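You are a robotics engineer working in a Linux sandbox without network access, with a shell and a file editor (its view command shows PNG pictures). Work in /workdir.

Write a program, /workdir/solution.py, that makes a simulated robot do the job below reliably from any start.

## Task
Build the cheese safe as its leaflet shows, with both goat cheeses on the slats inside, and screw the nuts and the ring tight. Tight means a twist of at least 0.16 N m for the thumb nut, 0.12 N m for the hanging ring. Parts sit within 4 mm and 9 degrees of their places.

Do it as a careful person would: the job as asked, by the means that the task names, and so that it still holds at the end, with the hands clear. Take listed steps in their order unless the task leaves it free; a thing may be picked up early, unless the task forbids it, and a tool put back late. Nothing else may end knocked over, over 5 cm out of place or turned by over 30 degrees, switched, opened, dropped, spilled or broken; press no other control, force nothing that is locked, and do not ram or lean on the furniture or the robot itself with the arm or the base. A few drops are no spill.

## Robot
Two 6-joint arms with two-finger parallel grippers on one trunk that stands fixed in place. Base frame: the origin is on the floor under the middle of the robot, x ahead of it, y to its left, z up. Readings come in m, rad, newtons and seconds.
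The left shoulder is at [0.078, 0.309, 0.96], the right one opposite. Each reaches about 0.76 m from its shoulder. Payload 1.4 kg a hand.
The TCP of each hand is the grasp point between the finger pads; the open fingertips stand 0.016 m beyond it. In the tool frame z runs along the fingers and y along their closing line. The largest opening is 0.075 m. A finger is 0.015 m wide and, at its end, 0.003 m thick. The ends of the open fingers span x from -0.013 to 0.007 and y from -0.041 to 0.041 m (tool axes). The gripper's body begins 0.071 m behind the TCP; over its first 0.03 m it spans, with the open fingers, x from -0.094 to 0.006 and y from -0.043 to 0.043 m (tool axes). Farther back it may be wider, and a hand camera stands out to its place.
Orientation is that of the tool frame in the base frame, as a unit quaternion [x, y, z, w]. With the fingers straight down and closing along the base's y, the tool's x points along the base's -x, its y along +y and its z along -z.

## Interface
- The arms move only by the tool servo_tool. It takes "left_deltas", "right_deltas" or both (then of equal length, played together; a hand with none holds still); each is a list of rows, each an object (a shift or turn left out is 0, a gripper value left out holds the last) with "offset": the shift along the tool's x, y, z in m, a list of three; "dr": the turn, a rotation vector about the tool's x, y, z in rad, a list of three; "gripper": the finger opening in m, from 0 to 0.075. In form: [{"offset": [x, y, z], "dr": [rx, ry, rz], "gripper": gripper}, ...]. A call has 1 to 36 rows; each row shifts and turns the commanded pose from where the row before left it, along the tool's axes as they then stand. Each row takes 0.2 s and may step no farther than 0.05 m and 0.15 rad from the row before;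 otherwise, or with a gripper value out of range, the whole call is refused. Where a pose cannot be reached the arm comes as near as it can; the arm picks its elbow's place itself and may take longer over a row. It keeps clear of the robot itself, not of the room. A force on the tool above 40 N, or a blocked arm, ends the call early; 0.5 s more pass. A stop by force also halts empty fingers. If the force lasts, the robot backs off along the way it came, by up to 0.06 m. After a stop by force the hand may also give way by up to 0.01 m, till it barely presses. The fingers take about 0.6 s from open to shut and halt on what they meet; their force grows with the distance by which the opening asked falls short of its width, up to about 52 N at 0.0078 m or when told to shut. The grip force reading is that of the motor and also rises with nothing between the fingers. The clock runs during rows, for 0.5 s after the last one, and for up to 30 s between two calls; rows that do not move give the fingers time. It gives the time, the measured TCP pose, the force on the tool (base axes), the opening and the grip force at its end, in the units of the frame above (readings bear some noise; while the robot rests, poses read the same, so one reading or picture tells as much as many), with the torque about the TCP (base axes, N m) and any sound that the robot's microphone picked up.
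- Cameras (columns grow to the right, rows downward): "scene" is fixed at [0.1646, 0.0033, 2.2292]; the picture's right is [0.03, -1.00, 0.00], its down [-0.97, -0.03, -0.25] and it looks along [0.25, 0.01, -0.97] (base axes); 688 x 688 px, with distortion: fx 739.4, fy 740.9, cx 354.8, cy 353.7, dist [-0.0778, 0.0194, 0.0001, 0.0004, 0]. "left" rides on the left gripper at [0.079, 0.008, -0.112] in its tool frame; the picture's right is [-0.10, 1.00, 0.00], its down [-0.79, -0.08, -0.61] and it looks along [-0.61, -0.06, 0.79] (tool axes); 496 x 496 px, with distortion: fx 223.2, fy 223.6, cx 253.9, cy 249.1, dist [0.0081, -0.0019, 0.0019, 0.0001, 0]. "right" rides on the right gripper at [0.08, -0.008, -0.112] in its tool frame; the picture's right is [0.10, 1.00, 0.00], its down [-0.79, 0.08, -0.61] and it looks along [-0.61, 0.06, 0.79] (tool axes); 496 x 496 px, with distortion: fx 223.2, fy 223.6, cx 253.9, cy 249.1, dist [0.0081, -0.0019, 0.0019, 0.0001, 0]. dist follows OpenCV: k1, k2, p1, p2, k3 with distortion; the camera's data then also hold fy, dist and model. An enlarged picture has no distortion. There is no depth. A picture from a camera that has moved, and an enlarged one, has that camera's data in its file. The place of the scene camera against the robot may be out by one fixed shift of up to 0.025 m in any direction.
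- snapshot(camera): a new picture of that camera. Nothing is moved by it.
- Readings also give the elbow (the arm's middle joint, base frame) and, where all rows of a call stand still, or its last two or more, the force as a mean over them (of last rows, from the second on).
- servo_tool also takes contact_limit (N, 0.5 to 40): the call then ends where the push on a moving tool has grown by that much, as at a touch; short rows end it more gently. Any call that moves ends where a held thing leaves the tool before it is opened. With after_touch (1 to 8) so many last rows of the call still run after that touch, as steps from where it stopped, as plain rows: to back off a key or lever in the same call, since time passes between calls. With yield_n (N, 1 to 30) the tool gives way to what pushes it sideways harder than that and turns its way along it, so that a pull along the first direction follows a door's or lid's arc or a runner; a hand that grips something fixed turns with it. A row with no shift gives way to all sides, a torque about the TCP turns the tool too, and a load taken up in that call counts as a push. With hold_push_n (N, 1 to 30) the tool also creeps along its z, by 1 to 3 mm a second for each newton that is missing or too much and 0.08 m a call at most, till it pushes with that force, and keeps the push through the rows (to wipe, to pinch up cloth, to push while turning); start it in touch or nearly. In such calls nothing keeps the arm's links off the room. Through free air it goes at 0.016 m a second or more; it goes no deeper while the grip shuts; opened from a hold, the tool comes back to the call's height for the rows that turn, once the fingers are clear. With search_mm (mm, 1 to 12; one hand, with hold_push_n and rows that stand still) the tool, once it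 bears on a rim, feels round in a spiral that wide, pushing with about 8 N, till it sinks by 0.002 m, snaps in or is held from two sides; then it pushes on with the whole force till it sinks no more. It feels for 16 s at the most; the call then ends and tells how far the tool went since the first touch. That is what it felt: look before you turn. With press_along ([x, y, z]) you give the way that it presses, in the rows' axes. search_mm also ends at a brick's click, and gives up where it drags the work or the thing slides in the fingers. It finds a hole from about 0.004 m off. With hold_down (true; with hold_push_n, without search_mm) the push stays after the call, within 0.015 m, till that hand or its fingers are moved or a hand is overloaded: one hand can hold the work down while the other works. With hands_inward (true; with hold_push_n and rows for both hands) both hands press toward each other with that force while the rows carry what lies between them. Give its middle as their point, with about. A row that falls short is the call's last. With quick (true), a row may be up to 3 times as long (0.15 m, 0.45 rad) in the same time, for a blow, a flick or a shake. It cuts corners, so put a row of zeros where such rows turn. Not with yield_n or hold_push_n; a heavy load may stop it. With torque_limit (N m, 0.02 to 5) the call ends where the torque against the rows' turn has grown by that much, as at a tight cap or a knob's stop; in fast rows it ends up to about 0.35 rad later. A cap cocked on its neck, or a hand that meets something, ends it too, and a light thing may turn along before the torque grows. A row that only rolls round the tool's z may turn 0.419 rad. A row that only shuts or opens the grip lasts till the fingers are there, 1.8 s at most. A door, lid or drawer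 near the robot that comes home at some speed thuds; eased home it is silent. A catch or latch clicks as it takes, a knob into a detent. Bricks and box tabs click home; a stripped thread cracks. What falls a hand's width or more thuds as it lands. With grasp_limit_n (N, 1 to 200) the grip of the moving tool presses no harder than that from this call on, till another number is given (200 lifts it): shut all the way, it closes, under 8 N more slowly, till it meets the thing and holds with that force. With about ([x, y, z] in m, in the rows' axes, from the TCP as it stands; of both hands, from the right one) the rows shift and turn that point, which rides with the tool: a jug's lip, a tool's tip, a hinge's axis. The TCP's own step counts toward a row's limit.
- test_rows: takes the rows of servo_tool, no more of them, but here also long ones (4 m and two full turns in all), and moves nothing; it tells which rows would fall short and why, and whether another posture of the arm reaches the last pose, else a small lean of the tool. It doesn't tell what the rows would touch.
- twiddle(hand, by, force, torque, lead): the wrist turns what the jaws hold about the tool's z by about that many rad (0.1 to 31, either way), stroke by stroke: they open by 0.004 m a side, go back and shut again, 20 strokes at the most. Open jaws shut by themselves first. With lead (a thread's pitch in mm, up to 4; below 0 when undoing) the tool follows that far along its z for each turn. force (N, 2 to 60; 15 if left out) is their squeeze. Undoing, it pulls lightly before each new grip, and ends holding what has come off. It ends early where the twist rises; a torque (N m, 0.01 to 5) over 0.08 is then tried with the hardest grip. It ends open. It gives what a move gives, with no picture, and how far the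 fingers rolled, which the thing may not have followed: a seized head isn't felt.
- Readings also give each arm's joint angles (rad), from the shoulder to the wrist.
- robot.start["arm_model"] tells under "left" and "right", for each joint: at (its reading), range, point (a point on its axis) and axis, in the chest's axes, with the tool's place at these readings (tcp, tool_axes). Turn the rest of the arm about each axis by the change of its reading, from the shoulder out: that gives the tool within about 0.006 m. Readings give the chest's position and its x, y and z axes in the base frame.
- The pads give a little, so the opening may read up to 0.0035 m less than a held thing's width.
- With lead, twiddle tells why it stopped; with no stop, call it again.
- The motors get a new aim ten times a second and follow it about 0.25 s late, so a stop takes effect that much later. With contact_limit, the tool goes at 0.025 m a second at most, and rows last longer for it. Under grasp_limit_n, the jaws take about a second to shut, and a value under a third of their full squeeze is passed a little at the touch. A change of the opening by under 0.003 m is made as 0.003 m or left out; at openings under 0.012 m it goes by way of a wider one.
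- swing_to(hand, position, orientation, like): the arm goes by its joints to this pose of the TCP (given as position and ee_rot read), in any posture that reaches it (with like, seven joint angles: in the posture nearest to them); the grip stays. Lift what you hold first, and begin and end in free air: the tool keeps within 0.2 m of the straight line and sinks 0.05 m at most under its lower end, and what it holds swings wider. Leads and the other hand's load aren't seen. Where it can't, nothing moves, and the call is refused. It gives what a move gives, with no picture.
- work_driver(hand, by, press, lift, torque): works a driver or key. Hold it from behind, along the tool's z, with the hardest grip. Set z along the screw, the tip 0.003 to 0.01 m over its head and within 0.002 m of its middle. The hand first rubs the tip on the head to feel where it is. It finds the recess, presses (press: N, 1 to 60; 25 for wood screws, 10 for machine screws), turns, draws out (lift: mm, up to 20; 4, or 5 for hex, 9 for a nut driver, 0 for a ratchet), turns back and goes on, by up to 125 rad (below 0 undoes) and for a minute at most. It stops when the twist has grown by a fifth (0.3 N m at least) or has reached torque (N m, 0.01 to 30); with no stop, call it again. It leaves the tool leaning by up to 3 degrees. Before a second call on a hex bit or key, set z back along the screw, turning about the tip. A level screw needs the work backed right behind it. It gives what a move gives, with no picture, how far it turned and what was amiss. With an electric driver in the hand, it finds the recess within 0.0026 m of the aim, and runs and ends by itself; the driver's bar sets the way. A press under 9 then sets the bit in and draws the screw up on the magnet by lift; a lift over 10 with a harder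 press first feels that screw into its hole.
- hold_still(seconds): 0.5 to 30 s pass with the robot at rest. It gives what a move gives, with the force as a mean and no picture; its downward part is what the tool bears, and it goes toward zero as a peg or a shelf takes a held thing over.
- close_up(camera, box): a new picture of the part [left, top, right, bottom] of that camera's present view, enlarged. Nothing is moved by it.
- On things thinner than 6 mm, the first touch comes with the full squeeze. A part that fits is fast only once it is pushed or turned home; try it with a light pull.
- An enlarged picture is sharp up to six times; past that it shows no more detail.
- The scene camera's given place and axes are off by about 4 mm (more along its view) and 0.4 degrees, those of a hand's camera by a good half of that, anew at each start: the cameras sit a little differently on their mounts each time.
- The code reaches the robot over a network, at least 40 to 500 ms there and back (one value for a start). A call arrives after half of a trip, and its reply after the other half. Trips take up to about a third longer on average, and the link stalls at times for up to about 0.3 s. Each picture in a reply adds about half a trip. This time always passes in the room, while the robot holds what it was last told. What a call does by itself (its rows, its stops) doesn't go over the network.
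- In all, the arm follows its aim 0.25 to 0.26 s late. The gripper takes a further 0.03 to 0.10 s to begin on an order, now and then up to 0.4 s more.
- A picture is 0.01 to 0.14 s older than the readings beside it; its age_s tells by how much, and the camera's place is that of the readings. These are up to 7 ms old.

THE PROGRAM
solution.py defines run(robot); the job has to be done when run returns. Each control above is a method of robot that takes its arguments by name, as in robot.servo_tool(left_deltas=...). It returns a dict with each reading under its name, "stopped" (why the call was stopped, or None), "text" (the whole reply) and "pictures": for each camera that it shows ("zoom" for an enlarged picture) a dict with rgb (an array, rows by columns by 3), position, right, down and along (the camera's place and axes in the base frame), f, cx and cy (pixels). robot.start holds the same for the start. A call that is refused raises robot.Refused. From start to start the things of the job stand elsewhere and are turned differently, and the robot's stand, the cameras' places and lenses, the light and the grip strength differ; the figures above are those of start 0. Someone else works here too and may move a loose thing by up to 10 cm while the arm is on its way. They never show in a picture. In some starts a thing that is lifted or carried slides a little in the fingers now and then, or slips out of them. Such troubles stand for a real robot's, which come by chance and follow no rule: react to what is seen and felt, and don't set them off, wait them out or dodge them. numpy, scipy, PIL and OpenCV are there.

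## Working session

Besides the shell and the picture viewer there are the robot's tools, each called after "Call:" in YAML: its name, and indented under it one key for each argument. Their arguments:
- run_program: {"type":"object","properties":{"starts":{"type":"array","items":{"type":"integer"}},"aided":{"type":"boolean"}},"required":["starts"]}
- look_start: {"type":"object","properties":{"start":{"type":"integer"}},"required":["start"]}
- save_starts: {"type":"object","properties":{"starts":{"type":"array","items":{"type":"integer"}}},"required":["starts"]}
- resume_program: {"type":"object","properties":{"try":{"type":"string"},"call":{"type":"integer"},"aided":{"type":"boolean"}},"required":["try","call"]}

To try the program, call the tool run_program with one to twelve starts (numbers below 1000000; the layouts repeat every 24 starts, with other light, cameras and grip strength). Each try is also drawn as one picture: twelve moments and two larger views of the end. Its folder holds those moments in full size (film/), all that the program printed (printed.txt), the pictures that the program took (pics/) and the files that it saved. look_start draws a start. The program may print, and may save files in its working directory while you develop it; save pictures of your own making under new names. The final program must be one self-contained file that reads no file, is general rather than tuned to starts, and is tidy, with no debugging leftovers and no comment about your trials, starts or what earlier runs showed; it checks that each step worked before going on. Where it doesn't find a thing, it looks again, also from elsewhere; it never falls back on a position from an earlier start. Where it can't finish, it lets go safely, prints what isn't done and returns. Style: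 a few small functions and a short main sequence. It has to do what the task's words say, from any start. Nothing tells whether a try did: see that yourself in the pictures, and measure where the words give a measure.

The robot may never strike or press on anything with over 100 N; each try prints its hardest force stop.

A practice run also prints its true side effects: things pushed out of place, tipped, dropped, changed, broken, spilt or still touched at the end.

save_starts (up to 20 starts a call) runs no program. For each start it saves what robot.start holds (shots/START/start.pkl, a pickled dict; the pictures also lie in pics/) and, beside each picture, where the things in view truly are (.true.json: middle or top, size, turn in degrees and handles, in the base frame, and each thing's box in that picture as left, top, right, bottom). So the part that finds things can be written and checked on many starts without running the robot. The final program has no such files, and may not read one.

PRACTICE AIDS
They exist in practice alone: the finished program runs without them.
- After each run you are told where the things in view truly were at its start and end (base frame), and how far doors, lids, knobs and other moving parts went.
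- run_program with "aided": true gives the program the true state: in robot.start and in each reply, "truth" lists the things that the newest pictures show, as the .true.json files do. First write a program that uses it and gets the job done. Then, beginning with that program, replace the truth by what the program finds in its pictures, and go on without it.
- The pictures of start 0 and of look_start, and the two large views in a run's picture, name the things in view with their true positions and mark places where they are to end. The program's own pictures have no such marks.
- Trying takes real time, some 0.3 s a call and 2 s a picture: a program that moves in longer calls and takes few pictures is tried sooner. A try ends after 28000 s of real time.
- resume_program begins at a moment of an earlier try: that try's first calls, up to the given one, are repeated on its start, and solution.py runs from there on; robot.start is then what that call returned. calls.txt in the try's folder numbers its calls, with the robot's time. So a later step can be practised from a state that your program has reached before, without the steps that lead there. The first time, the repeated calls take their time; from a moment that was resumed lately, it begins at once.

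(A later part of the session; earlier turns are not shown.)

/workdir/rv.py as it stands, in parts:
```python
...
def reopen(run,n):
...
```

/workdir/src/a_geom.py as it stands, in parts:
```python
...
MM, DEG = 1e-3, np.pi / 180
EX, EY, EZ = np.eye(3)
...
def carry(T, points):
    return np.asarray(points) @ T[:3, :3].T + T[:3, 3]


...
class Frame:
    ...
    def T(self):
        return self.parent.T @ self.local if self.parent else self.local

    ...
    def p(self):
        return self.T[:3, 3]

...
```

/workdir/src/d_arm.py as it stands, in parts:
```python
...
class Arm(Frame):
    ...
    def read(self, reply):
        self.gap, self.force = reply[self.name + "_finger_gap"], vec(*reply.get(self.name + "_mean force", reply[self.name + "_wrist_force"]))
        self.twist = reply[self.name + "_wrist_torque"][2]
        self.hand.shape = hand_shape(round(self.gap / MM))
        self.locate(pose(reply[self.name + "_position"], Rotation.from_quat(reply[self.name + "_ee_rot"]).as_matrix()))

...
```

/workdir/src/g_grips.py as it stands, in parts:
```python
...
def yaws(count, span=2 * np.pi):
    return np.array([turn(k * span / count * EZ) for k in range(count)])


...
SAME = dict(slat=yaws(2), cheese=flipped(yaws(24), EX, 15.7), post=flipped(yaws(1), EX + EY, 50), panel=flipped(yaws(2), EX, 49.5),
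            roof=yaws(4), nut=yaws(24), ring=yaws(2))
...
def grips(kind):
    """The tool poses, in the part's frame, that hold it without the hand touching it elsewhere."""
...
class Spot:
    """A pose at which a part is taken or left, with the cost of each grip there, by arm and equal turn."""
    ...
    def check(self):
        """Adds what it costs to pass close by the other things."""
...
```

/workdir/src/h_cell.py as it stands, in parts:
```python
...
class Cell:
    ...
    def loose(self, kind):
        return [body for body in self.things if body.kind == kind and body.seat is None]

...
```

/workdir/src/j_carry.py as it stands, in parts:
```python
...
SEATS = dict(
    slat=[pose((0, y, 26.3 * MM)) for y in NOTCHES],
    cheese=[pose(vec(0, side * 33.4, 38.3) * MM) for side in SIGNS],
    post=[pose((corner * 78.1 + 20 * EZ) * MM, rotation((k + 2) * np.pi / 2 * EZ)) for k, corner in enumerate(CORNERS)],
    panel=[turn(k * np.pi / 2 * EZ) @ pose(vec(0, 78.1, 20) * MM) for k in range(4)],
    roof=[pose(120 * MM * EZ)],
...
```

```bash
cd /workdir; cat src/h_cell.py src/i_survey.py
```

```text
# ---------------------------------------------------------------- the robot at its table

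STOCK = dict(leaflet=1, roof=1, base=1, rack=1, post=4, cheese=2, slat=4, nut=4, ring=1)


class Cell:
    """The robot, the things that it knows of, and the plain moves and looks."""

    def __init__(self, robot):
        self.robot, self.belief, self.things, self.kept_free = robot, Belief(), [], []
        self.arms = [Arm(robot, name, self.belief) for name in ("left", "right")]
        self.scene = self.belief.add(Camera(robot, "scene"), spread(15, 0.35))
        self.chest, self.floor = Body("robot", np.eye(4), shape=CHEST), Body("room", flat(0, 0), shape=FLOOR)
        self.stock = [self.belief.add(Body(kind, np.eye(4)), spread(1, 1)) for kind, count in STOCK.items() for _ in range(count)]
        self.base = next(body for body in self.stock if body.kind == "base")

    @property
    def edge(self):
        return self.floor.p[0]

    def other(self, arm):
        return self.arms[arm is self.arms[0]]

    def bodies(self):
        return self.things + [self.chest, self.floor] + [body for arm in self.arms for body in arm.bodies]

    def obstacles(self, arm):
        return [body for body in self.things if body is not arm.held] + [self.chest] + self.other(arm).bodies

    def loose(self, kind):
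        return [body for body in self.things if body.kind == kind and body.seat is None]

    def unpack_rack(self):
        """From now on the panels count as things of their own."""
        rack, = self.loose("rack")
        rack.shape = EMPTY_RACK
        for y, z in RACK_SLOTS:
            panel = self.belief.add(Body("panel", pose(vec(0, y, z) * MM), rack), spread((1.5, 0.7, 0.2), (0.7, 0.2, 0.3)))
            self.belief.attach(panel, None)
            self.things.append(panel)
            self.stock.append(panel)

    def send(self, rows, **options):
        """Plays rows, given by arm, and tells why they were stopped."""
        count = max(map(len, rows.values()))
        for first in range(0, count, 36):
            deltas = {arm.name + "_deltas": (own + [{}] * (count - len(own)))[first:first + 36] for arm, own in rows.items()}
            reply = self.robot.servo_tool(**deltas, **options)
            for arm in self.arms:
                arm.read(reply)
            trace("sent", rows, reply)
            if reply["stopped"]:
                break
        for arm in rows:
            lag = difference(arm.aim, arm.reading)
            arm.aim = arm.reading if reply["stopped"] else nudged(arm.aim, 0.3 * np.clip(lag, -spread(2, 0.5), spread(2, 0.5)))
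            if arm.held:
                self.belief.loosen(arm.held, spread(0.3, 0.3))
        return reply["stopped"]

    def move(self, arm, postures, speed=1.0, gap=None):
        """Takes the arm through postures in free air; the fingers go to gap on the way."""
        if leeway(np.array(postures)).min() < -0.08:
            raise Failed(f"the {arm.name} arm does not reach that far")
        rows = arm.rows(postures, speed) + [{}, {}]
        if gap is not None:
            rows[0]["gripper"] = gap
        stopped = self.send({arm: rows})
        if arm.held and arm.gap < 0.5 * arm.width - MM:
            raise Failed(f"the {arm.held.kind} has slipped out")
        if stopped:
            raise Failed(f"the {arm.name} arm was stopped: {stopped}")

    def slide(self, arm, tool, speed=0.5, gap=None):
        self.move(arm, arm.line(tool), speed, gap)

    def travel(self, arm, goal, gap=None):
        """Goes to a posture by a free way; the other arm gives way if it has to."""
        arm.hand.shape = arm.hand.shape if gap is None else hand_shape(round(gap / MM))
        way = route(self, arm, goal)
        if way is None and not self.other(arm).parked:
            self.park(self.other(arm))
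            way = route(self, arm, goal)
        if way is None:
            raise Failed(f"no free way for the {arm.name} arm")
        if np.abs(np.array(way) - arm.q).max() > 0.01 or gap is not None:
            self.move(arm, way, 0.8 if arm.held else 1.0, gap)

    def park(self, arm):
        way = None if arm.parked else route(self, arm, arm.park)
        if way is not None:
            self.move(arm, way)

    def make_room(self, arm, tools):
        """Sends the other arm away if it is near the hand at any of these poses."""
        if clearance(arm, arm.posture(np.array(tools)), self.other(arm).bodies, hand_shape(75)).min() < FAR - MM:
            self.park(self.other(arm))

    def jostle(self, *bodies):
        """Allows for what carrying or touching may have done to these bodies."""
        for body in bodies:
            self.belief.loosen(body, on_table(1.5, 0.5) * (1, 1, 0, 0, 0, 1) if body is self.base else spread(1.2, 1.2))

    def refit(self, views, subjects, together):
        """Corrects what is believed by these pictures, and gives the merit of each subject that they show."""
        belief, bodies, step = self.belief, self.bodies(), np.zeros(len(self.belief.P))
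        for group in [subjects] if together else [[body] for body in subjects]:
            if stray(belief, views[0], group[0]) > 10 * MM:
                rough = rough_step(belief, views[0], group, bodies)
                belief.nudge(rough)
                step += rough
        belief.nudge(-step)
        pairs = fit(belief, views, [body for body in self.things if body.kind != "leaflet"], bodies, first_step=step)
        scores = {body: merit(pairs, views, body, bodies) for body in subjects}
        trace("look", self, views, subjects, list(scores.values()), False)
        return {body: score for body, score in scores.items() if score is not None}

    def settle(self, views, subjects, together=False):
        """Tells whether the subjects are about where they are believed to be, and learns from the pictures if so.
        Where one fits worse than it did, it is tried whether it has shifted, on the table or between the fingers."""
        belief, before = self.belief, self.belief.state()
        trace("before", self, views, subjects)
        start, scores = before, self.refit(views, subjects, together)
        for body in [body for body in scores if scores[body] < body.merit - 0.12 and not together]:
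            best = belief.state()
            belief.restore(start)
            if body.parent in self.arms:
                belief.loosen(body, spread((7, 0.5, 7), (1.5, 7, 1.5)), body.parent.T[:3, :3])
            else:
                belief.loosen(body, on_table(8, 4) if body.seat is None else spread(3, 3))
            loosened, trial = belief.state(), self.refit(views, subjects, together)
            if trial.get(body, 0) > max(scores.get(body, 0) + 0.06, 1.15):
                start, scores = loosened, trial
                trace("shifted", body.kind)
            else:
                belief.restore(best)
        if (np.median if together else min)(list(scores.values()) or [not together]) < 0.9:
            belief.restore(before)
            return False
        for body, score in scores.items():
            body.merit = score
        return True

    def expect(self, cameras, subjects, points=None):
        """Takes a close picture of the subjects with each camera; they have to be about where they are believed to be."""
        points = np.vstack([carry(body.T, body.shape.corners) for body in subjects]) if points is None else points
        for _ in range(2):
            views = [camera.zoom(points, 0.17 if camera is self.scene else 0.45) for camera in cameras]
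            if self.settle(views, subjects):
                if subjects[0].kind == "post" and any([read_grooves(self.belief, view, subjects[0], self.bodies()) for view in views]):
                    raise Failed("the post's grooves face another way")
                return
        raise Failed(f"the {subjects[0].kind} is not where it should be")


# ---------------------------------------------------------------- taking stock

TABLE_CORNERS = np.array([(x, y, TABLE_Z) for x in (0.15, 1.0) for y in (-0.7, 0.65)])


def missing(cell):
    return [body for body in cell.stock if body not in cell.things]


def look_round(cell, arm, spot):
    """A wide look at a spot of the table with a hand's camera: it tells the arm's errors and shows hidden parts."""
    posture = viewpoint(cell, arm, spot + 0.08 * np.array(CORNERS) + 0.1 * EZ, 0.3, lowest=0.22)
    if posture is None:
        return
    cell.travel(arm, posture)
    view, bodies = arm.camera.zoom(spot, 1.0), cell.bodies()
    if arm.camera.white is None:
        arm.camera.white = table_white(view, bodies)
    subjects = [body for body in cell.things if in_view(view, body) and body.kind != "leaflet"]
    if subjects and cell.settle([view], subjects, together=True):
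        for post in cell.loose("post"):
            read_grooves(cell.belief, view, post, bodies)
        find(cell, view, missing(cell))


def search(cell, wanted):
    """Looks for missing things with the hands' cameras: where they last were, then all over the table."""
    spots = [body.p * (1, 1, 0) for body in wanted if body.p.any()] + [vec(x, y, 0) for y in (0.12, -0.12, 0.42, -0.42) for x in (0.38, 0.62)]
    for spot in spots:
        if any(body not in cell.things for body in wanted):
            look_round(cell, cell.arms[int(spot[1] < 0)], spot + TABLE_Z * EZ)
    for arm in cell.arms:
        cell.park(arm)


def take_stock(cell):
    """With the arms out of the way, checks that each thing is in its place and finds those that are not."""
    for arm in cell.arms:
        cell.park(arm)
    for body in [cell.base] + [body for body in cell.things if body.kind in PINCHES and body.seat is None and body.parent is None]:
        if not cell.settle([cell.scene.zoom(carry(body.T, body.shape.corners), 0.17)], [body]):
            cell.things.remove(body)
            trace("gone", body.kind, body.p * 1e3)
    find(cell, cell.scene.zoom(TABLE_CORNERS), missing(cell))
    if missing(cell):
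        search(cell, missing(cell))


def first_survey(cell):
    for arm in cell.arms:
        cell.park(arm)
    view = cell.scene.zoom(TABLE_CORNERS)
    cell.scene.white = table_white(view, cell.bodies())
    cell.floor.local = flat(table_edge(view, cell.bodies()), 0)
    find(cell, view, missing(cell))
    if cell.base not in cell.things:
        raise Failed("the base was not found")
    for arm in cell.arms:
        for ahead, aside in ((0.0, 0.1), (-0.1, 0.35), (-0.05, -0.05)):
            look_round(cell, arm, vec(cell.base.p[0] + ahead, aside * arm.side, TABLE_Z))
        cell.park(arm)
    cell.floor.local = flat(table_edge(view, cell.bodies()), 0)
    cell.unpack_rack()
```

```bash
cd /workdir; cat src/j_carry.py src/k_base.py src/y_job.py src/z_main.py; cat m2.py
```

```text
# ---------------------------------------------------------------- taking, carrying and fitting parts

SEATS = dict(
    slat=[pose((0, y, 26.3 * MM)) for y in NOTCHES],
    cheese=[pose(vec(0, side * 33.4, 38.3) * MM) for side in SIGNS],
    post=[pose((corner * 78.1 + 20 * EZ) * MM, rotation((k + 2) * np.pi / 2 * EZ)) for k, corner in enumerate(CORNERS)],
    panel=[turn(k * np.pi / 2 * EZ) @ pose(vec(0, 78.1, 20) * MM) for k in range(4)],
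    roof=[pose(120 * MM * EZ)],
    nut=[pose((corner * 78.1 + 132 * EZ) * MM) for corner in CORNERS],
    ring=[pose(149 * MM * EZ)])
# How far over its seat a part first meets what guides it, and how well it has to be lined up there.
ENTRY = dict(slat=0.004, cheese=0.0, post=0.12, panel=0.1, roof=0.02, nut=0.008, ring=0.008)
LEEWAY = dict(slat=spread((2.5, 1.2, 2.5), (3, 1.5, 0.8)), cheese=spread(2, 3), post=spread((1.3, 1.3, 2.5), (0.8, 0.8, 1.5)),
              panel=spread((1.3, 1, 2.5), (0.8, 0.6, 0.6)), roof=spread((1.3, 1.3, 2.5), (0.8, 0.8, 0.5)),
              nut=spread((0.6, 0.6, 1.5), (1.5, 1.5, 30)), ring=spread((0.6, 0.6, 1.5), (1.5, 1.5, 10)))
# The stretches of the way down (mm over the seat), and whether the part has to find an opening in them.
STRETCHES = dict(slat=[(8, -1, True)], cheese=[(5, 0, False)], post=[(124, 113, True), (113, 14, False), (14, 4, True), (4, -1, False)],
                 panel=[(104, 94, True), (94, 50, False), (50, -1, False)], roof=[(24, 13, True), (13, -1, False)])
SQUEEZE = dict(cheese=4)


def line_up(cell, arm, wanted, look, leeway, tries=3):
    """Looks and corrects till the tool, or the part that it holds, is at the pose wanted."""
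    for _ in range(tries):
        look()
        mover = arm.held or arm
        error = difference(mover.T, wanted())
        trace("line up", error / spread(1, 1))
        if (np.abs(error) < leeway).all():
            return True
        cell.slide(arm, wanted() @ inverse(mover.T) @ arm.T)
    return False


def shut(cell, arm, width, force):
    cell.send({arm: [dict(gripper=0.0), {}]}, grasp_limit_n=force)
    return width - 5 * MM < arm.gap < width + 3 * MM


def take(cell, leg):
    arm, part = leg.arm, leg.part
    hover = max(HOVER, carry(part.T, part.shape.corners)[:, 2].max() + 0.025 - (part.T @ leg.hold)[2, 3])
    cell.make_room(arm, [part.T @ leg.hold])
    cell.travel(arm, arm.posture(shifted(part.T @ leg.hold, hover * EZ)), min(leg.width + 15 * MM, 0.075))
    look = functools.partial(cell.expect, [arm.camera], [part])
    line_up(cell, arm, lambda: shifted(part.T @ leg.hold, hover * EZ), look, spread((5, 4, 8), 4))
    cell.slide(arm, part.T @ leg.hold)
    line_up(cell, arm, lambda: part.T @ leg.hold, look, spread(1.5, 2), 2)
    off = difference(part.T @ leg.hold, arm.T) * (1, 0, 1, 0, 1, 0)
    if not shut(cell, arm, leg.width, SQUEEZE.get(part.kind, 200)):
        raise Failed(f"the fingers missed the {part.kind}")
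    cell.belief.put(part, arm.T @ inverse(nudged(leg.hold, off)), arm, spread((2, 0.4, 2), (0.7, 1.5, 0.7)), arm.T[:3, :3])
    arm.held, arm.width, part.merit = part, leg.width, 2.0
    cell.slide(arm, shifted(arm.T, HOVER * EZ))


def let_go(cell, arm):
    """Opens the fingers a little and draws them up and away."""
    part, arm.held = arm.held, None
    cell.belief.attach(part, None)
    cell.send({arm: [dict(gripper=min(arm.gap + 12 * MM, 0.075))]})
    hover = max(0.03, carry(part.T, part.shape.corners)[:, 2].max() + 0.03 - arm.p[2])
    cell.slide(arm, shifted(arm.T, hover * EZ))


def set_down(cell, arm, target):
    part = arm.held
    cell.make_room(arm, [target @ inverse(part.local)])
    cell.travel(arm, arm.posture(shifted(target, 0.03 * EZ) @ inverse(part.local)))
    cell.jostle(part)
    cell.expect([arm.camera, cell.scene], [part])
    cell.slide(arm, shifted(target, -1.5 * MM * EZ) @ inverse(part.local), 0.3)
    let_go(cell, arm)
    cell.belief.put(part, part.T, None, spread((2, 2, 1), (1, 1, 3)))
    cell.expect([arm.camera], [part])


def watch(cell, arm, target):
    """Brings the other hand's camera to a side view of a seat. Gives the cameras to look with, and the points to frame."""
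    part, other = arm.held, cell.other(arm)
    points = np.r_[carry(part.T, part.shape.corners), carry(shifted(target, ENTRY[part.kind] / 2 * EZ), part.shape.corners)]
    below = Body("robot", target @ inverse(part.local), shape=arm.hand.shape)
    posture = viewpoint(cell, other, points[::max(len(points) // 40, 1)], 0.27, part.p - arm.camera.p, [below])
    if posture is None:
        return [arm.camera, cell.scene]
    cell.travel(other, posture)
    return [arm.camera, other.camera]


def offer(cell, arm, seat):
    """Carries the held part over its seat. Gives its pose at a height over the seat, and a way to look at it."""
    part, entry = arm.held, ENTRY[arm.held.kind]

    def over(rise):
        return shifted(cell.base.T @ seat, rise * EZ)

    def look():
        cell.expect(cameras, [part, cell.base], np.r_[carry(part.T, part.shape.corners), carry(over(entry - 0.04), part.shape.corners)])

    cell.make_room(arm, [over(rise) @ inverse(part.local) for rise in (0, entry)])
    cell.travel(arm, arm.posture(over(entry + 0.015) @ inverse(part.local)))
    cell.jostle(part)
    part.merit = 2.0
    cameras = watch(cell, arm, over(0)) if entry else [arm.camera, cell.scene]
    line_up(cell, arm, lambda: over(entry + 0.015), look, spread(6, 3), 2)
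    return over, look


def circling(first, last, radius):
    """Poses that sink from one to the other and circle a little meanwhile, so that a part slips off a rim."""
    shares = np.linspace(0, 1, 15)[1:]
    swings = radius * np.sin(np.pi * shares ** 1.5)[:, None] * np.c_[np.cos(14 * shares), np.sin(14 * shares), np.sin(9 * shares)]
    return [shifted(between(first, last, min(2.5 * share, 1)), swing * (1, 1, 0)) @ turn(5 * swing * EZ) for share, swing in zip(shares, swings)]


def lower(cell, arm, over, look, high, low, guided):
    """One stretch of the way down. Where the part catches on a rim, it is lifted and lined up again."""
    part = arm.held
    for attempt in range(5):
        if attempt or high > ENTRY[part.kind]:
            cell.slide(arm, over(high) @ inverse(part.local))
            line_up(cell, arm, lambda: over(high), look, LEEWAY[part.kind], 3)
        if guided or attempt:
            cell.move(arm, arm.posture(np.array(circling(part.T, over(low), (1.2 + 0.4 * attempt) * MM)) @ inverse(part.local)))
        else:
            cell.slide(arm, over(low) @ inverse(part.local), 0.25)
        cell.jostle(part, cell.base)
        look()
        short = part.p[2] - over(max(low, 0))[2, 3]
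        trace("lowered", part.kind, low, difference(over(low), part.T) / spread(1, 1), arm.force)
        if short < (1.5 * MM if part.kind == "slat" else 3 * MM if low <= 0 or arm.force[2] > 4 else 5 * MM):
            return
    raise Failed(f"the {part.kind} does not go in")


def insert(cell, arm, seat):
    """Lowers the held part into its seat."""
    over, look = offer(cell, arm, seat)
    for high, low, guided in STRETCHES[arm.held.kind]:
        lower(cell, arm, over, look, high * MM, low * MM, guided)


def note_seated(cell, part, seat, number):
    """Checks that a part stayed in its seat; from now on it rides with the base."""
    cell.belief.put(part, cell.base.T @ seat, cell.base, spread((1.5, 1.5, 0.7), (0.7, 0.7, 2)))
    part.seat = number


def open_seats(cell, kind):
    """The free seats of a kind that come next: the far ones first."""
    taken = [body.seat for body in cell.things if body.kind == kind]
    ahead = {k: (cell.base.T @ seat)[0, 3] for k, seat in enumerate(SEATS[kind]) if k not in taken}
    return [k for k in ahead if ahead[k] > max(ahead.values()) - 0.04]


def advance(cell, kind):
    """One carry that brings a part of this kind to its seat, or to a better place to take it from."""
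    numbers = open_seats(cell, kind)
    leg = first_leg(cell, cell.loose(kind), [cell.base.T @ SEATS[kind][k] for k in numbers], ENTRY[kind] + 0.015)
    if leg is None:
        raise Failed(f"no way to take a {kind}")
    seat = inverse(cell.base.T) @ leg.target
    take(cell, leg)
    if leg.goal is None:
        return set_down(cell, leg.arm, leg.target)
    insert(cell, leg.arm, seat)
    let_go(cell, leg.arm)
    note_seated(cell, leg.part, seat, numbers[leg.goal])
    cell.expect([leg.arm.camera], [leg.part, cell.base], carry(leg.part.T, leg.part.shape.corners * 1.3))
    trace("seated", kind, difference(seat, leg.part.local) / spread(1, 1))


# ---------------------------------------------------------------- bringing the base within reach

def work_place(cell):
    """The arms reach over the safe only when it stands near the table's edge."""
    return flat(min(max(cell.edge + 0.112, 0.41), cell.base.p[0]), cell.base.p[1])


def in_the_way(cell, goal):
    poses = np.array([between(cell.base.T, goal, share) for share in np.linspace(0, 1, 12)])
    return [body for kind in PINCHES if kind != "panel" for body in cell.loose(kind) if gaps(cell.base.shape, poses[1:], [body]).min() < 0.008]


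def put_aside(cell, parts, base):
    """Moves one of these parts to a free place from which it can later be fitted."""
    for part in parts:
        leg = first_leg(cell, [part], [base @ seat for seat in SEATS[part.kind]], ENTRY[part.kind] + 0.015, direct=False)
        if leg:
            take(cell, leg)
            return set_down(cell, leg.arm, leg.target)
    raise Failed(f"no way to take the {parts[0].kind}")


def rod_holds(cell, goal):
    """For each arm, a hold on the near rod on its side that lasts all the way to the goal."""
    choices = []
    for arm in cell.arms:
        rod = max(CORNERS, key=lambda corner: cell.base.T[:3, :3] @ corner @ (-1, arm.side, 0)) * 78.1 * MM + 0.112 * EZ
        tools = np.array([heading_pose(carry(cell.base.T, rod), -arm.side * heading * DEG, pitch * DEG) @ pose(-6 * MM * EZ)
                          for heading in range(25, 80, 8) for pitch in range(0, 60, 6)])
        holds = inverse(cell.base.T) @ tools
        ways = arm.posture(np.array([shifted(tools, HOVER * EZ), tools, goal @ holds]))
        cost = tightness(leeway(ways).min(0), 0.15) + 0.5 * (1 + tools[:, 2, 2])
        for postures in ways[1:]:
            cost += tightness(clearance(arm, postures, [body for body in cell.things if body is not cell.base] + [cell.chest], hand_shape(25)), 6 * MM)
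        if not np.isfinite(cost.min()):
            raise Failed("no way to take hold of the base")
        choices.append(holds[cost.argmin()])
    return choices


def drag_base(cell, goal):
    """Slides the base along the table by its two near rods."""
    base, holds = cell.base, dict(zip(cell.arms, rod_holds(cell, goal)))
    for arm, hold in holds.items():
        look = functools.partial(cell.expect, [arm.camera], [base])
        cell.travel(arm, arm.posture(shifted(base.T @ hold, HOVER * EZ)), 0.025)
        line_up(cell, arm, lambda: shifted(base.T @ hold, HOVER * EZ), look, spread(3, 4))
        cell.slide(arm, base.T @ hold)
        line_up(cell, arm, lambda: base.T @ hold, look, spread(1.2, 3), 2)
    cell.send({arm: [dict(gripper=0.0), {}] for arm in holds}, grasp_limit_n=200)
    if min(arm.gap for arm in holds) < 2 * MM:
        raise Failed("the fingers missed a rod")
    start, count = base.T, int(np.abs(difference(base.T, goal) / spread(12, 3)).max()) + 1
    ways = {arm: [between(start, goal, k / count) @ inverse(start) @ arm.T for k in range(1, count + 1)] for arm in holds}
    stopped = cell.send({arm: arm.rows(arm.posture(np.array(way))) for arm, way in ways.items()})
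    cell.belief.put(base, cell.arms[0].T @ inverse(holds[cell.arms[0]]) if stopped else goal, None, on_table(5, 2))
    cell.send({arm: [dict(gripper=0.022)] for arm in holds})
    cell.expect([arm.camera for arm in holds] + [cell.scene], [base])
    for arm in holds:
        cell.slide(arm, shifted(arm.T, 0.05 * EZ))


def bring_base(cell):
    goal = work_place(cell)
    cell.kept_free = [Body("room", shifted(goal, 0.1 * EX), shape=KEPT_FREE)]
    if np.abs(difference(cell.base.T, goal) / spread(25, 10)).max() > 1:
        while parts := in_the_way(cell, goal):
            put_aside(cell, parts, goal)
        drag_base(cell, goal)


# ---------------------------------------------------------------- the job

def recover(cell):
    """Frees the hands after a step that went wrong, and finds out anew where everything is."""
    for arm in cell.arms:
        if arm.held and arm.gap < 0.5 * arm.width - MM:
            part, arm.held = arm.held, None
            cell.belief.attach(part, None)
            cell.things.remove(part)
        if arm.held:
            raise Failed("still holding")
        if not arm.parked:
            cell.send({arm: [dict(gripper=min(arm.gap + 12 * MM, 0.075))]})
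            rise_clear(cell, arm)
    take_stock(cell)


def rise_clear(cell, arm):
    way = arm.line(shifted(arm.T, 0.06 * EZ))
    if clearance(arm, arm.q[None], cell.obstacles(arm))[0] < 0.01 and leeway(way).min() > 0:
        cell.move(arm, way, 0.5)


def persist(cell, step, *details):
    """Does a step; where it goes wrong, puts things in order and does it again."""
    for _ in range(5):
        try:
            return step(cell, *details)
        except Failed as trouble:
            trace("trouble", repr(trouble))
            recover(cell)
    raise Failed("gave up")


# ---------------------------------------------------------------- the job

def run(robot):
    cell = Cell(robot)
    first_survey(cell)
    bring_base(cell)
def run(robot):
    cell = Cell(robot); log = []; rng = np.random.default_rng(3)
    cmd = {a: a.reading.copy() for a in cell.arms}
    def send(goals, tag, **k):
        rows = {}
        for a, gs in goals.items():
            rows[a.name + '_deltas'] = []
            for g in gs:
                d = difference(cmd[a], g); cmd[a] = g
                rows[a.name + '_deltas'].append(dict(offset=d[:3].tolist(), dr=d[3:].tolist()))
        r = robot.servo_tool(**rows, **k)
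        for a in cell.arms: a.read(r)
        log.append((tag, r['time_s'], r['stopped'], [(cmd[a].copy(), a.reading.copy(), r[a.name + '_joint angles'], r[a.name + '_wrist_force'], r[a.name + '_wrist_torque'], [a.posture(g) for g in goals[a]]) for a in cell.arms]))
        if len(log) == 3: print(r['text'])
    for pitch, x in ((10, 0.42), (35, 0.52)):
        home = {a: heading_pose(vec(x, 0.2 * a.side, 0.97), -0.3 * a.side, pitch * DEG) for a in cell.arms}
        send({a: [between(cmd[a], home[a], k / 16) for k in range(1, 17)] for a in cell.arms}, 'go')
        for k in range(40):
            s = rng.choice([1, 2, 4, 10])
            send({a: [nudged(home[a], rng.normal(size=6) * spread(s, s * 0.3) * 0.7)] + [] for a in cell.arms}, 'one')
            if k % 8 == 0: send({a: [cmd[a]] * 5 for a in cell.arms}, 'still')
        for k in range(12):
            g = {a: a.posture(nudged(home[a], rng.normal(size=6) * spread(5, 1.5))) for a in cell.arms}
            amps = [(1, 1, -.7, -.7, .45, .45, -.25, -.25, 0), (1, -.85, .7, -.55, .4, -.25, 0)][k % 2]
            send({a: [a.tool(g[a] + amp * 0.012 * vec(1, 1, -1, 1, 1, 1)) for amp in amps] for a in cell.arms}, 'dither%d' % (k % 2))
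    pickle.dump(log, open('fric.pkl', 'wb'))
```

```bash
cd /workdir; ls runs; tail -n 6 runs/014_start8/calls.txt; tail -n 6 runs/014_start2/calls.txt; tail -n 25 runs/014_start8/log.txt | cut -c1-200; ls runs/014_start8 runs/014_start8/film; cat runs/014_start8/printed.txt | tail -30; cat dev.py
```

```text
003_start0
004_start0
005_start0
006_start0
007_start0
008_start0
009_start0
009_start1
009_start10
009_start11
009_start2
009_start3
009_start4
009_start5
009_start6
009_start7
009_start8
009_start9
010_start12
010_start13
010_start14
010_start15
010_start16
010_start17
010_start18
010_start19
010_start20
010_start21
010_start22
010_start23
011_start2
011_start4
011_start8
012_start2
012_start4
013_start13
013_start2
013_start4
013_start8
014_start13
014_start2
014_start4
014_start8
514 835.0 s servo_tool
515 835.1 s close_up
516 835.2 s close_up
517 838.1 s servo_tool
518 839.5 s servo_tool
519 839.6 s close_up
561 1098.3 s servo_tool
562 1098.7 s close_up
563 1099.2 s close_up
564 1101.5 s servo_tool
565 1103.1 s servo_tool
566 1103.5 s close_up
500 t818 r623 look l+r roof 1.66 base -1.00
500 t818 r625 look l+r roof 1.66 base -1.00
500 t818 r625 line up [ 5.5 -1.4  3.9 -0.7 -0.3  0.7]
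501 t822 r627 sent l3 F[ 1 -1 -1] g37.7 
503 t822 r629 look l+r roof 1.69 base -1.00
503 t822 r629 line up [ 2.2 -3.3  2.1 -0.5 -0.4  0.2]
504 t824 r630 sent l3 F[-3  2 -2] g37.7 
506 t824 r632 look l+r roof 1.70 base -1.00
506 t824 r632 line up [ 1.9 -3.4  2.3 -0.5 -0.4  0.2]
507 t826 r633 sent l3 F[-3  3 -3] g37.7 
509 t826 r635 look l+r roof 1.70 base -1.00
509 t826 r635 line up [ 0.2 -2.2  2.1 -0.5 -0.3 -0.2]
510 t829 r636 sent l3 F[ 0  0 -2] g37.7 
511 t832 r638 sent l16 F[-1  2 -3] g37.7 
513 t832 r640 look l+r roof 1.69 base -1.00
513 t832 r640 lowered roof 0.013 [ 0.5  0.6 -1.8 -0.2 -0.1 -0.2] [-1.4  1.6 -2.9]
514 t835 r641 sent l4 F[ 2 -2  3] g37.7 
516 t835 r643 look l+r roof 1.66 base -1.00
516 t835 r643 lowered roof -0.001 [ 1.4  0.1  1.8  0.  -0.1 -0.2] [ 2.2 -1.7  2.8]
517 t838 r645 sent l1 F[0 0 0] g49.7 
518 t840 r645 sent l4 F[ 0  0 -1] g49.7 
519 t840 r647 look l roof 1.60 base -1.00
519 t840 r647 seated roof [ 1.3  0.2  0.8 -0.2 -0.1 -0.2]
519 t840 r647 step roof
519 t840 r647 end 
runs/014_start8:
calls.txt
dbg
film
film.png
log.txt
pics
printed.txt
solution.py

runs/014_start8/film:
00_0s.png
01_30s.png
02_78s.png
03_104s.png
04_134s.png
05_194s.png
06_251s.png
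07_355s.png
08_443s.png
09_556s.png
10_766s.png
11_840s.png
519 t840 r647 end 
import json, pickle, glob, sys, os, time
TRACE=[]
def trace(*a): TRACE.append(a)
for _f in sorted(glob.glob('/workdir/src/[a-y]_*.py')): exec(compile(open(_f).read(),_f,'exec'))
from PIL import Image
np.set_printoptions(precision=4,suppress=True,linewidth=160)
def loadpic(path):
    p=json.load(open(path.replace('.png','.json')))
    for k in ['position','right','down','along']: p[k]=np.array(p[k])
    p['rgb']=np.array(Image.open(path).convert('RGB'))
    return p
KIND={'grooved post':'post','gauze panel':'panel','oak slat':'slat','small goat cheese':'cheese','cheese safe roof':'roof','thumb nut':'nut'}
def truth_bodies(things):
    out=[]
    for t in things:
        k=KIND.get(t['name'])
        if k: out.append(Body(k,flat(*t['centre'][:2],t['yaw']*DEG+(np.pi/2 if k=='slat' else 0),t['foot_top_z'][0])))
    return out
def overlay(view,bodies,pairs=None,k=1,allb=None,mask=False):
    im=cv2.resize(np.ascontiguousarray(view.rgb),None,fx=k,fy=k,interpolation=cv2.INTER_CUBIC)
    def px(u): return tuple(int(v) for v in ((u+0.5)*k-0.5)*16)
    if mask:
        o=render(view,allb or bodies,2)[3]; m=np.array([b.kind in('robot','rack') for b in (allb or bodies)]+[False])[o]
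        cs=cv2.findContours(cv2.resize(m.astype(np.uint8),im.shape[:2]),cv2.RETR_LIST,cv2.CHAIN_APPROX_NONE)[0]; cv2.drawContours(im,cs,-1,(255,255,0),1)
    for b in bodies:
        if b.kind=='robot' or not len(b.shape.marks): continue
        n,pix,nor,s=visible_marks(view,b,allb or bodies)
        for u,nn in zip(pix,nor):
            t=np.array([nn[1],-nn[0]])*2/k
            cv2.line(im,px(u-t),px(u+t),(0,255,0),1,cv2.LINE_AA,4)
    return im
def sheet(ims,path,cols,size):
    rows=(len(ims)+cols-1)//cols; W=np.zeros((rows*size,cols*size,3),np.uint8)
    for i,im in enumerate(ims):
        k=size/max(im.shape[:2]); im=cv2.resize(im,None,fx=k,fy=k,interpolation=cv2.INTER_AREA)[:size,:size]
        W[(i//cols)*size:(i//cols)*size+im.shape[0],(i%cols)*size:(i%cols)*size+im.shape[1]]=im
    Image.fromarray(W).save(path)
```

```bash
cd /workdir; python3 - <<'P'
import json,glob
for f in glob.glob('shots/8/pics/*.true.json')[:1]:
    d=json.load(open(f)); print(json.dumps(d)[:3000])
P
ls start0/pics; du -sh runs; df -h /workdir | tail -1
```

```text
{"time_s": 0.0, "things": [{"name": "grooved post", "centre": [0.624, -0.188, 0.79], "size": [0.026, 0.026, 0.1], "yaw": 175.0, "tilt": 0, "foot_top_z": [0.74, 0.84], "box": [381, 188, 405, 233]}, {"name": "gauze panel", "centre": [0.62, -0.245, 0.793], "size": [0.139, 0.006, 0.099], "yaw": 0.0, "tilt": 0, "foot_top_z": [0.744, 0.843], "box": [391, 149, 451, 234]}, {"name": "oak slat", "centre": [0.357, 0.279, 0.746], "size": [0.012, 0.116, 0.012], "yaw": 11.0, "tilt": 0, "foot_top_z": [0.74, 0.752], "box": [247, 480, 302, 543]}, {"name": "grooved post", "centre": [0.5, -0.492, 0.79], "size": [0.026, 0.026, 0.1], "yaw": 69.0, "tilt": 0, "foot_top_z": [0.74, 0.84], "box": [550, 139, 586, 186]}, {"name": "gauze panel", "centre":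 [0.62, -0.295, 0.793], "size": [0.139, 0.006, 0.099], "yaw": 0.0, "tilt": 0, "foot_top_z": [0.744, 0.843], "box": [411, 133, 473, 219]}, {"name": "oak slat", "centre": [0.439, 0.467, 0.746], "size": [0.012, 0.116, 0.012], "yaw": 97.0, "tilt": 0, "foot_top_z": [0.74, 0.752], "box": [122, 517, 162, 559]}, {"name": "grooved post", "centre": [0.398, -0.162, 0.79], "size": [0.026, 0.026, 0.1], "yaw": -144.0, "tilt": 0, "foot_top_z": [0.74, 0.84], "box": [456, 297, 484, 334]}, {"name": "gauze panel", "centre": [0.62, -0.345, 0.793], "size": [0.139, 0.006, 0.099], "yaw": 0.0, "tilt": 0, "foot_top_z": [0.744, 0.843], "box": [433, 118, 495, 203]}, {"name": "oak slat", "centre": [0.502, 0.333, 0.746], "size": [0.012, 0.116, 0.012], "yaw": -84.0, "tilt": 0, "foot_top_z": [0.74, 0.752], "box": [167, 434, 221, 490]}, {"name": "grooved post", "centre": [0.387, -0.232, 0.79], "size": [0.026, 0.026, 0.1], "yaw": 153.0, "tilt": 0, "foot_top_z": [0.74, 0.84], "box": [490, 276, 522, 314]}, {"name": "gauze panel", "centre": [0.62, -0.395, 0.793], "size": [0.139, 0.006, 0.099], "yaw": 0.0, "tilt": 0, "foot_top_z": [0.744, 0.843], "box": [453, 103, 517, 187]}, {"name": "oak slat", "centre": [0.461, 0.392, 0.746], "size": [0.012, 0.116, 0.012], "yaw": -111.0, "tilt": 0, "foot_top_z": [0.74, 0.752], "box": [167, 469, 193, 541]}, {"name": "small goat cheese", "centre": [0.432, 0.229, 0.757], "size": [0.056, 0.056, 0.034], "yaw": -156.0, "tilt": 0, "foot_top_z": [0.74, 0.774], "box": [252, 436, 289, 472]}, {"name": "small goat cheese", "centre": [0.405, 0.028, 0.757], "size": [0.056, 0.056, 0.034], "yaw": -111.0, "tilt": 0, "foot_top_z": [0.74, 0.774], "box": [360, 371, 395, 406]}, {"name": "cheese safe roof", "centre": [0.592, 0.2, 0.758], "size": [0.196, 0.196, 0.037], "yaw": -85.0, "tilt": 0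, "foot_top_z": [0.74, 0.777], "box": [145, 291, 310, 452]}, {"name": "thumb nut", "centre": [0.351, 0.184, 0.747], "size": [0.024, 0.024, 0.014], "yaw": 164.0, "tilt": 0, "foot_top_z": [0.74, 0.754], "box": [316, 468, 332, 484]}]}
000_left.json
000_left.png
000_right.json
000_right.png
000_scene.json
000_scene.png
1.7G	runs
/dev/vda        252G  3.2G   78G   4% /
```

View /workdir/runs/014_start8/film.png

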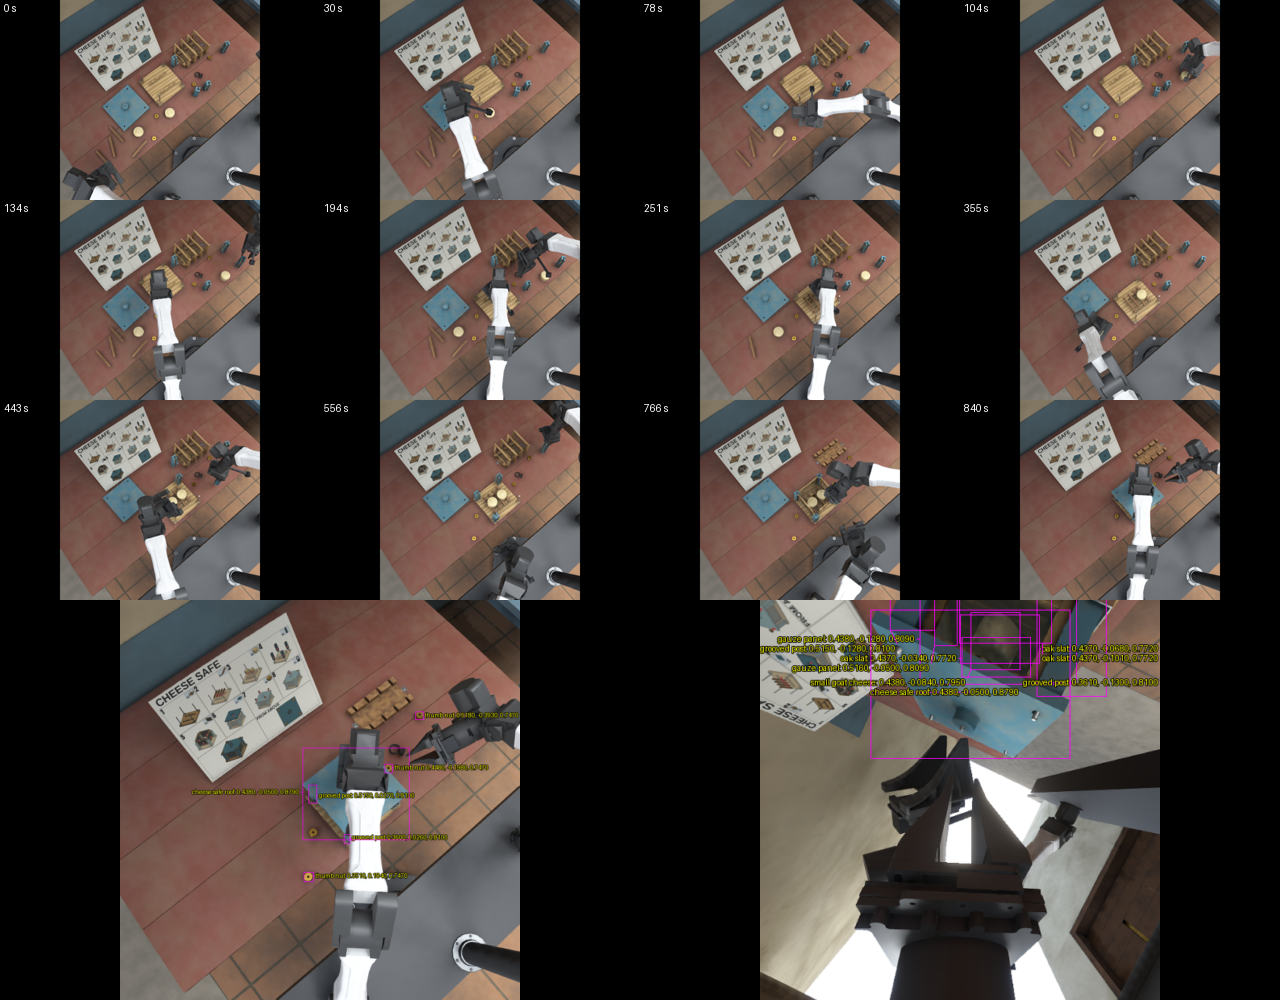

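```bash
cd /workdir; export OMP_NUM_THREADS=1 OPENBLAS_NUM_THREADS=1; cat > tmp/t11.py <<'P'
exec(open('/workdir/rv.py').read())
for run,n in (('014_start8',519),('014_start2',566)):
    cell,_,_=reopen(run,n)
    print(run,'edge',cell.edge,'base',cell.base.p, [ (b.kind,b.p.round(3)) for b in cell.things if b.kind in('nut','ring')])
    SAME['nut']=yaws(48); SAME['ring']=yaws(48)
    for kind in ('nut','ring'):
      part=cell.loose(kind)[0]; G=grips(kind)
      for seat in SEATS[kind]:
        t=time.time(); s=Spot(cell,part,cell.base.T@seat,0.008); s.check()
        extra=s.costs-G.costs/2-0.5*(1+s.tools[...,2,2])
        ok=extra<2.2
        runs=np.zeros(ok.shape,int); alive=np.ones(ok.shape,bool)
        for k in range(48):
            alive&=np.roll(ok,k,1); runs+=alive
        print(kind,(cell.base.T@seat)[:3,3].round(3),round(time.time()-t,1))
        for a in range(2):
            best=runs[a].max(0); order=np.argsort(-best)[:5]
            print('   ',cell.arms[a].name,[(int((best[g]-1)*7.5),int(round(np.arctan2(G.tools[g][:3,2]@np.cross(EZ,G.tools[g][:3,1]),-G.tools[g][2,2])/DEG)),round(float(carry(G.tools[g],(0,0,.0115))[2]*1e3),1)) for g in order])
P
python3 tmp/t11.py
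```

```text
014_start8 edge 0.3260000000000002 base [ 0.4 -0.1  0.7] [('nut', array([ 0.5, -0.4,  0.7])), ('nut', array([ 0.5, -0.2,  0.7])), ('nut', array([0.4, 0.1, 0.7])), ('nut', array([0.4, 0.2, 0.7])), ('ring', array([ 0.5, -0.3,  0.8]))]
nut [0.5 0.  0.9] 1.0
    left [(135, -45, 11.0), (135, -45, 12.5), (127, -38, 11.0), (127, -38, 9.5), (127, -38, 12.5)]
    right [(112, -45, 9.5), (112, -45, 11.0), (112, -45, 12.5), (97, -38, 11.0), (97, -38, 12.5)]
nut [0.4 0.  0.9] 0.9
    left [(225, 0, 11.0), (225, 0, 12.5), (217, -8, 11.0), (217, 0, 9.5), (217, -8, 12.5)]
    right [(217, -8, 12.5), (210, -8, 9.5), (210, -8, 11.0), (202, -15, 12.5), (195, -15, 11.0)]
nut [ 0.4 -0.1  0.9] 0.8
    left [(142, -45, 11.0), (142, -45, 12.5), (127, -38, 11.0), (127, -38, 9.5), (127, -38, 12.5)]
    right [(232, 7, 9.5), (232, 7, 11.0), (232, 7, 12.5), (225, 0, 11.0), (225, 0, 12.5)]
nut [ 0.5 -0.1  0.9] 1.1
    left [(60, -52, 11.0), (60, -52, 12.5), (52, -45, 12.5), (45, -45, 11.0), (30, -45, 9.5)]
    right [(150, -45, 11.0), (150, -38, 11.0), (150, -38, 12.5), (150, -45, 12.5), (142, -30, 11.0)]
ring [ 0.4 -0.1  0.9] 1.6
    left [(142, -67, 39.5), (142, -60, 38.8), (142, -60, 28.2), (142, -52, 27.9), (142, -60, 30.8)]
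    right [(157, -38, 36.8), (157, -30, 36.4), (157, -30, 27.0), (157, -15, 26.6), (157, -45, 27.5)]
014_start2 edge 0.3690000000000002 base [0.5 0.  0.7] [('nut', array([ 0.5, -0.2,  0.7])), ('nut', array([ 0.6, -0.3,  0.7])), ('nut', array([ 0.4, -0.2,  0.7])), ('nut', array([ 0.5, -0.2,  0.7])), ('ring', array([ 0.5, -0.2,  0.8]))]
nut [0.6 0.1 0.9] 1.0
    left [(120, -45, 11.0), (120, -45, 12.5), (112, -38, 12.5), (105, -38, 9.5), (105, -38, 11.0)]
    right [(60, -52, 11.0), (60, -52, 12.5), (45, -45, 12.5), (45, -45, 11.0), (15, -45, 9.5)]
nut [0.4 0.1 0.9] 0.8
    left [(225, 0, 9.5), (225, 0, 11.0), (225, 0, 12.5), (217, -8, 11.0), (217, -8, 12.5)]
    right [(142, -45, 11.0), (142, -45, 12.5), (135, -38, 11.0), (135, -38, 9.5), (135, -38, 12.5)]
nut [ 0.4 -0.1  0.9] 0.8
    left [(142, -45, 11.0), (142, -38, 11.0), (142, -38, 12.5), (142, -45, 12.5), (135, -38, 9.5)]
    right [(225, 0, 11.0), (225, 0, 12.5), (217, -8, 9.5), (217, 0, 9.5), (217, -8, 11.0)]
nut [ 0.6 -0.1  0.9] 1.0
    left [(60, -52, 11.0), (60, -45, 12.5), (60, -52, 12.5), (52, -45, 11.0), (37, -45, 9.5)]
    right [(120, -45, 11.0), (120, -45, 12.5), (105, -38, 12.5), (105, -38, 11.0), (90, -38, 9.5)]
ring [0.5 0.  0.9] 1.4
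    left [(142, -60, 38.8), (142, -67, 39.5), (142, -52, 38.0), (142, -52, 27.9), (142, -60, 10.8)]
    right [(142, -67, 39.5), (142, -60, 28.2), (142, -60, 10.8), (142, -60, 30.8), (135, -60, 38.8)]
```

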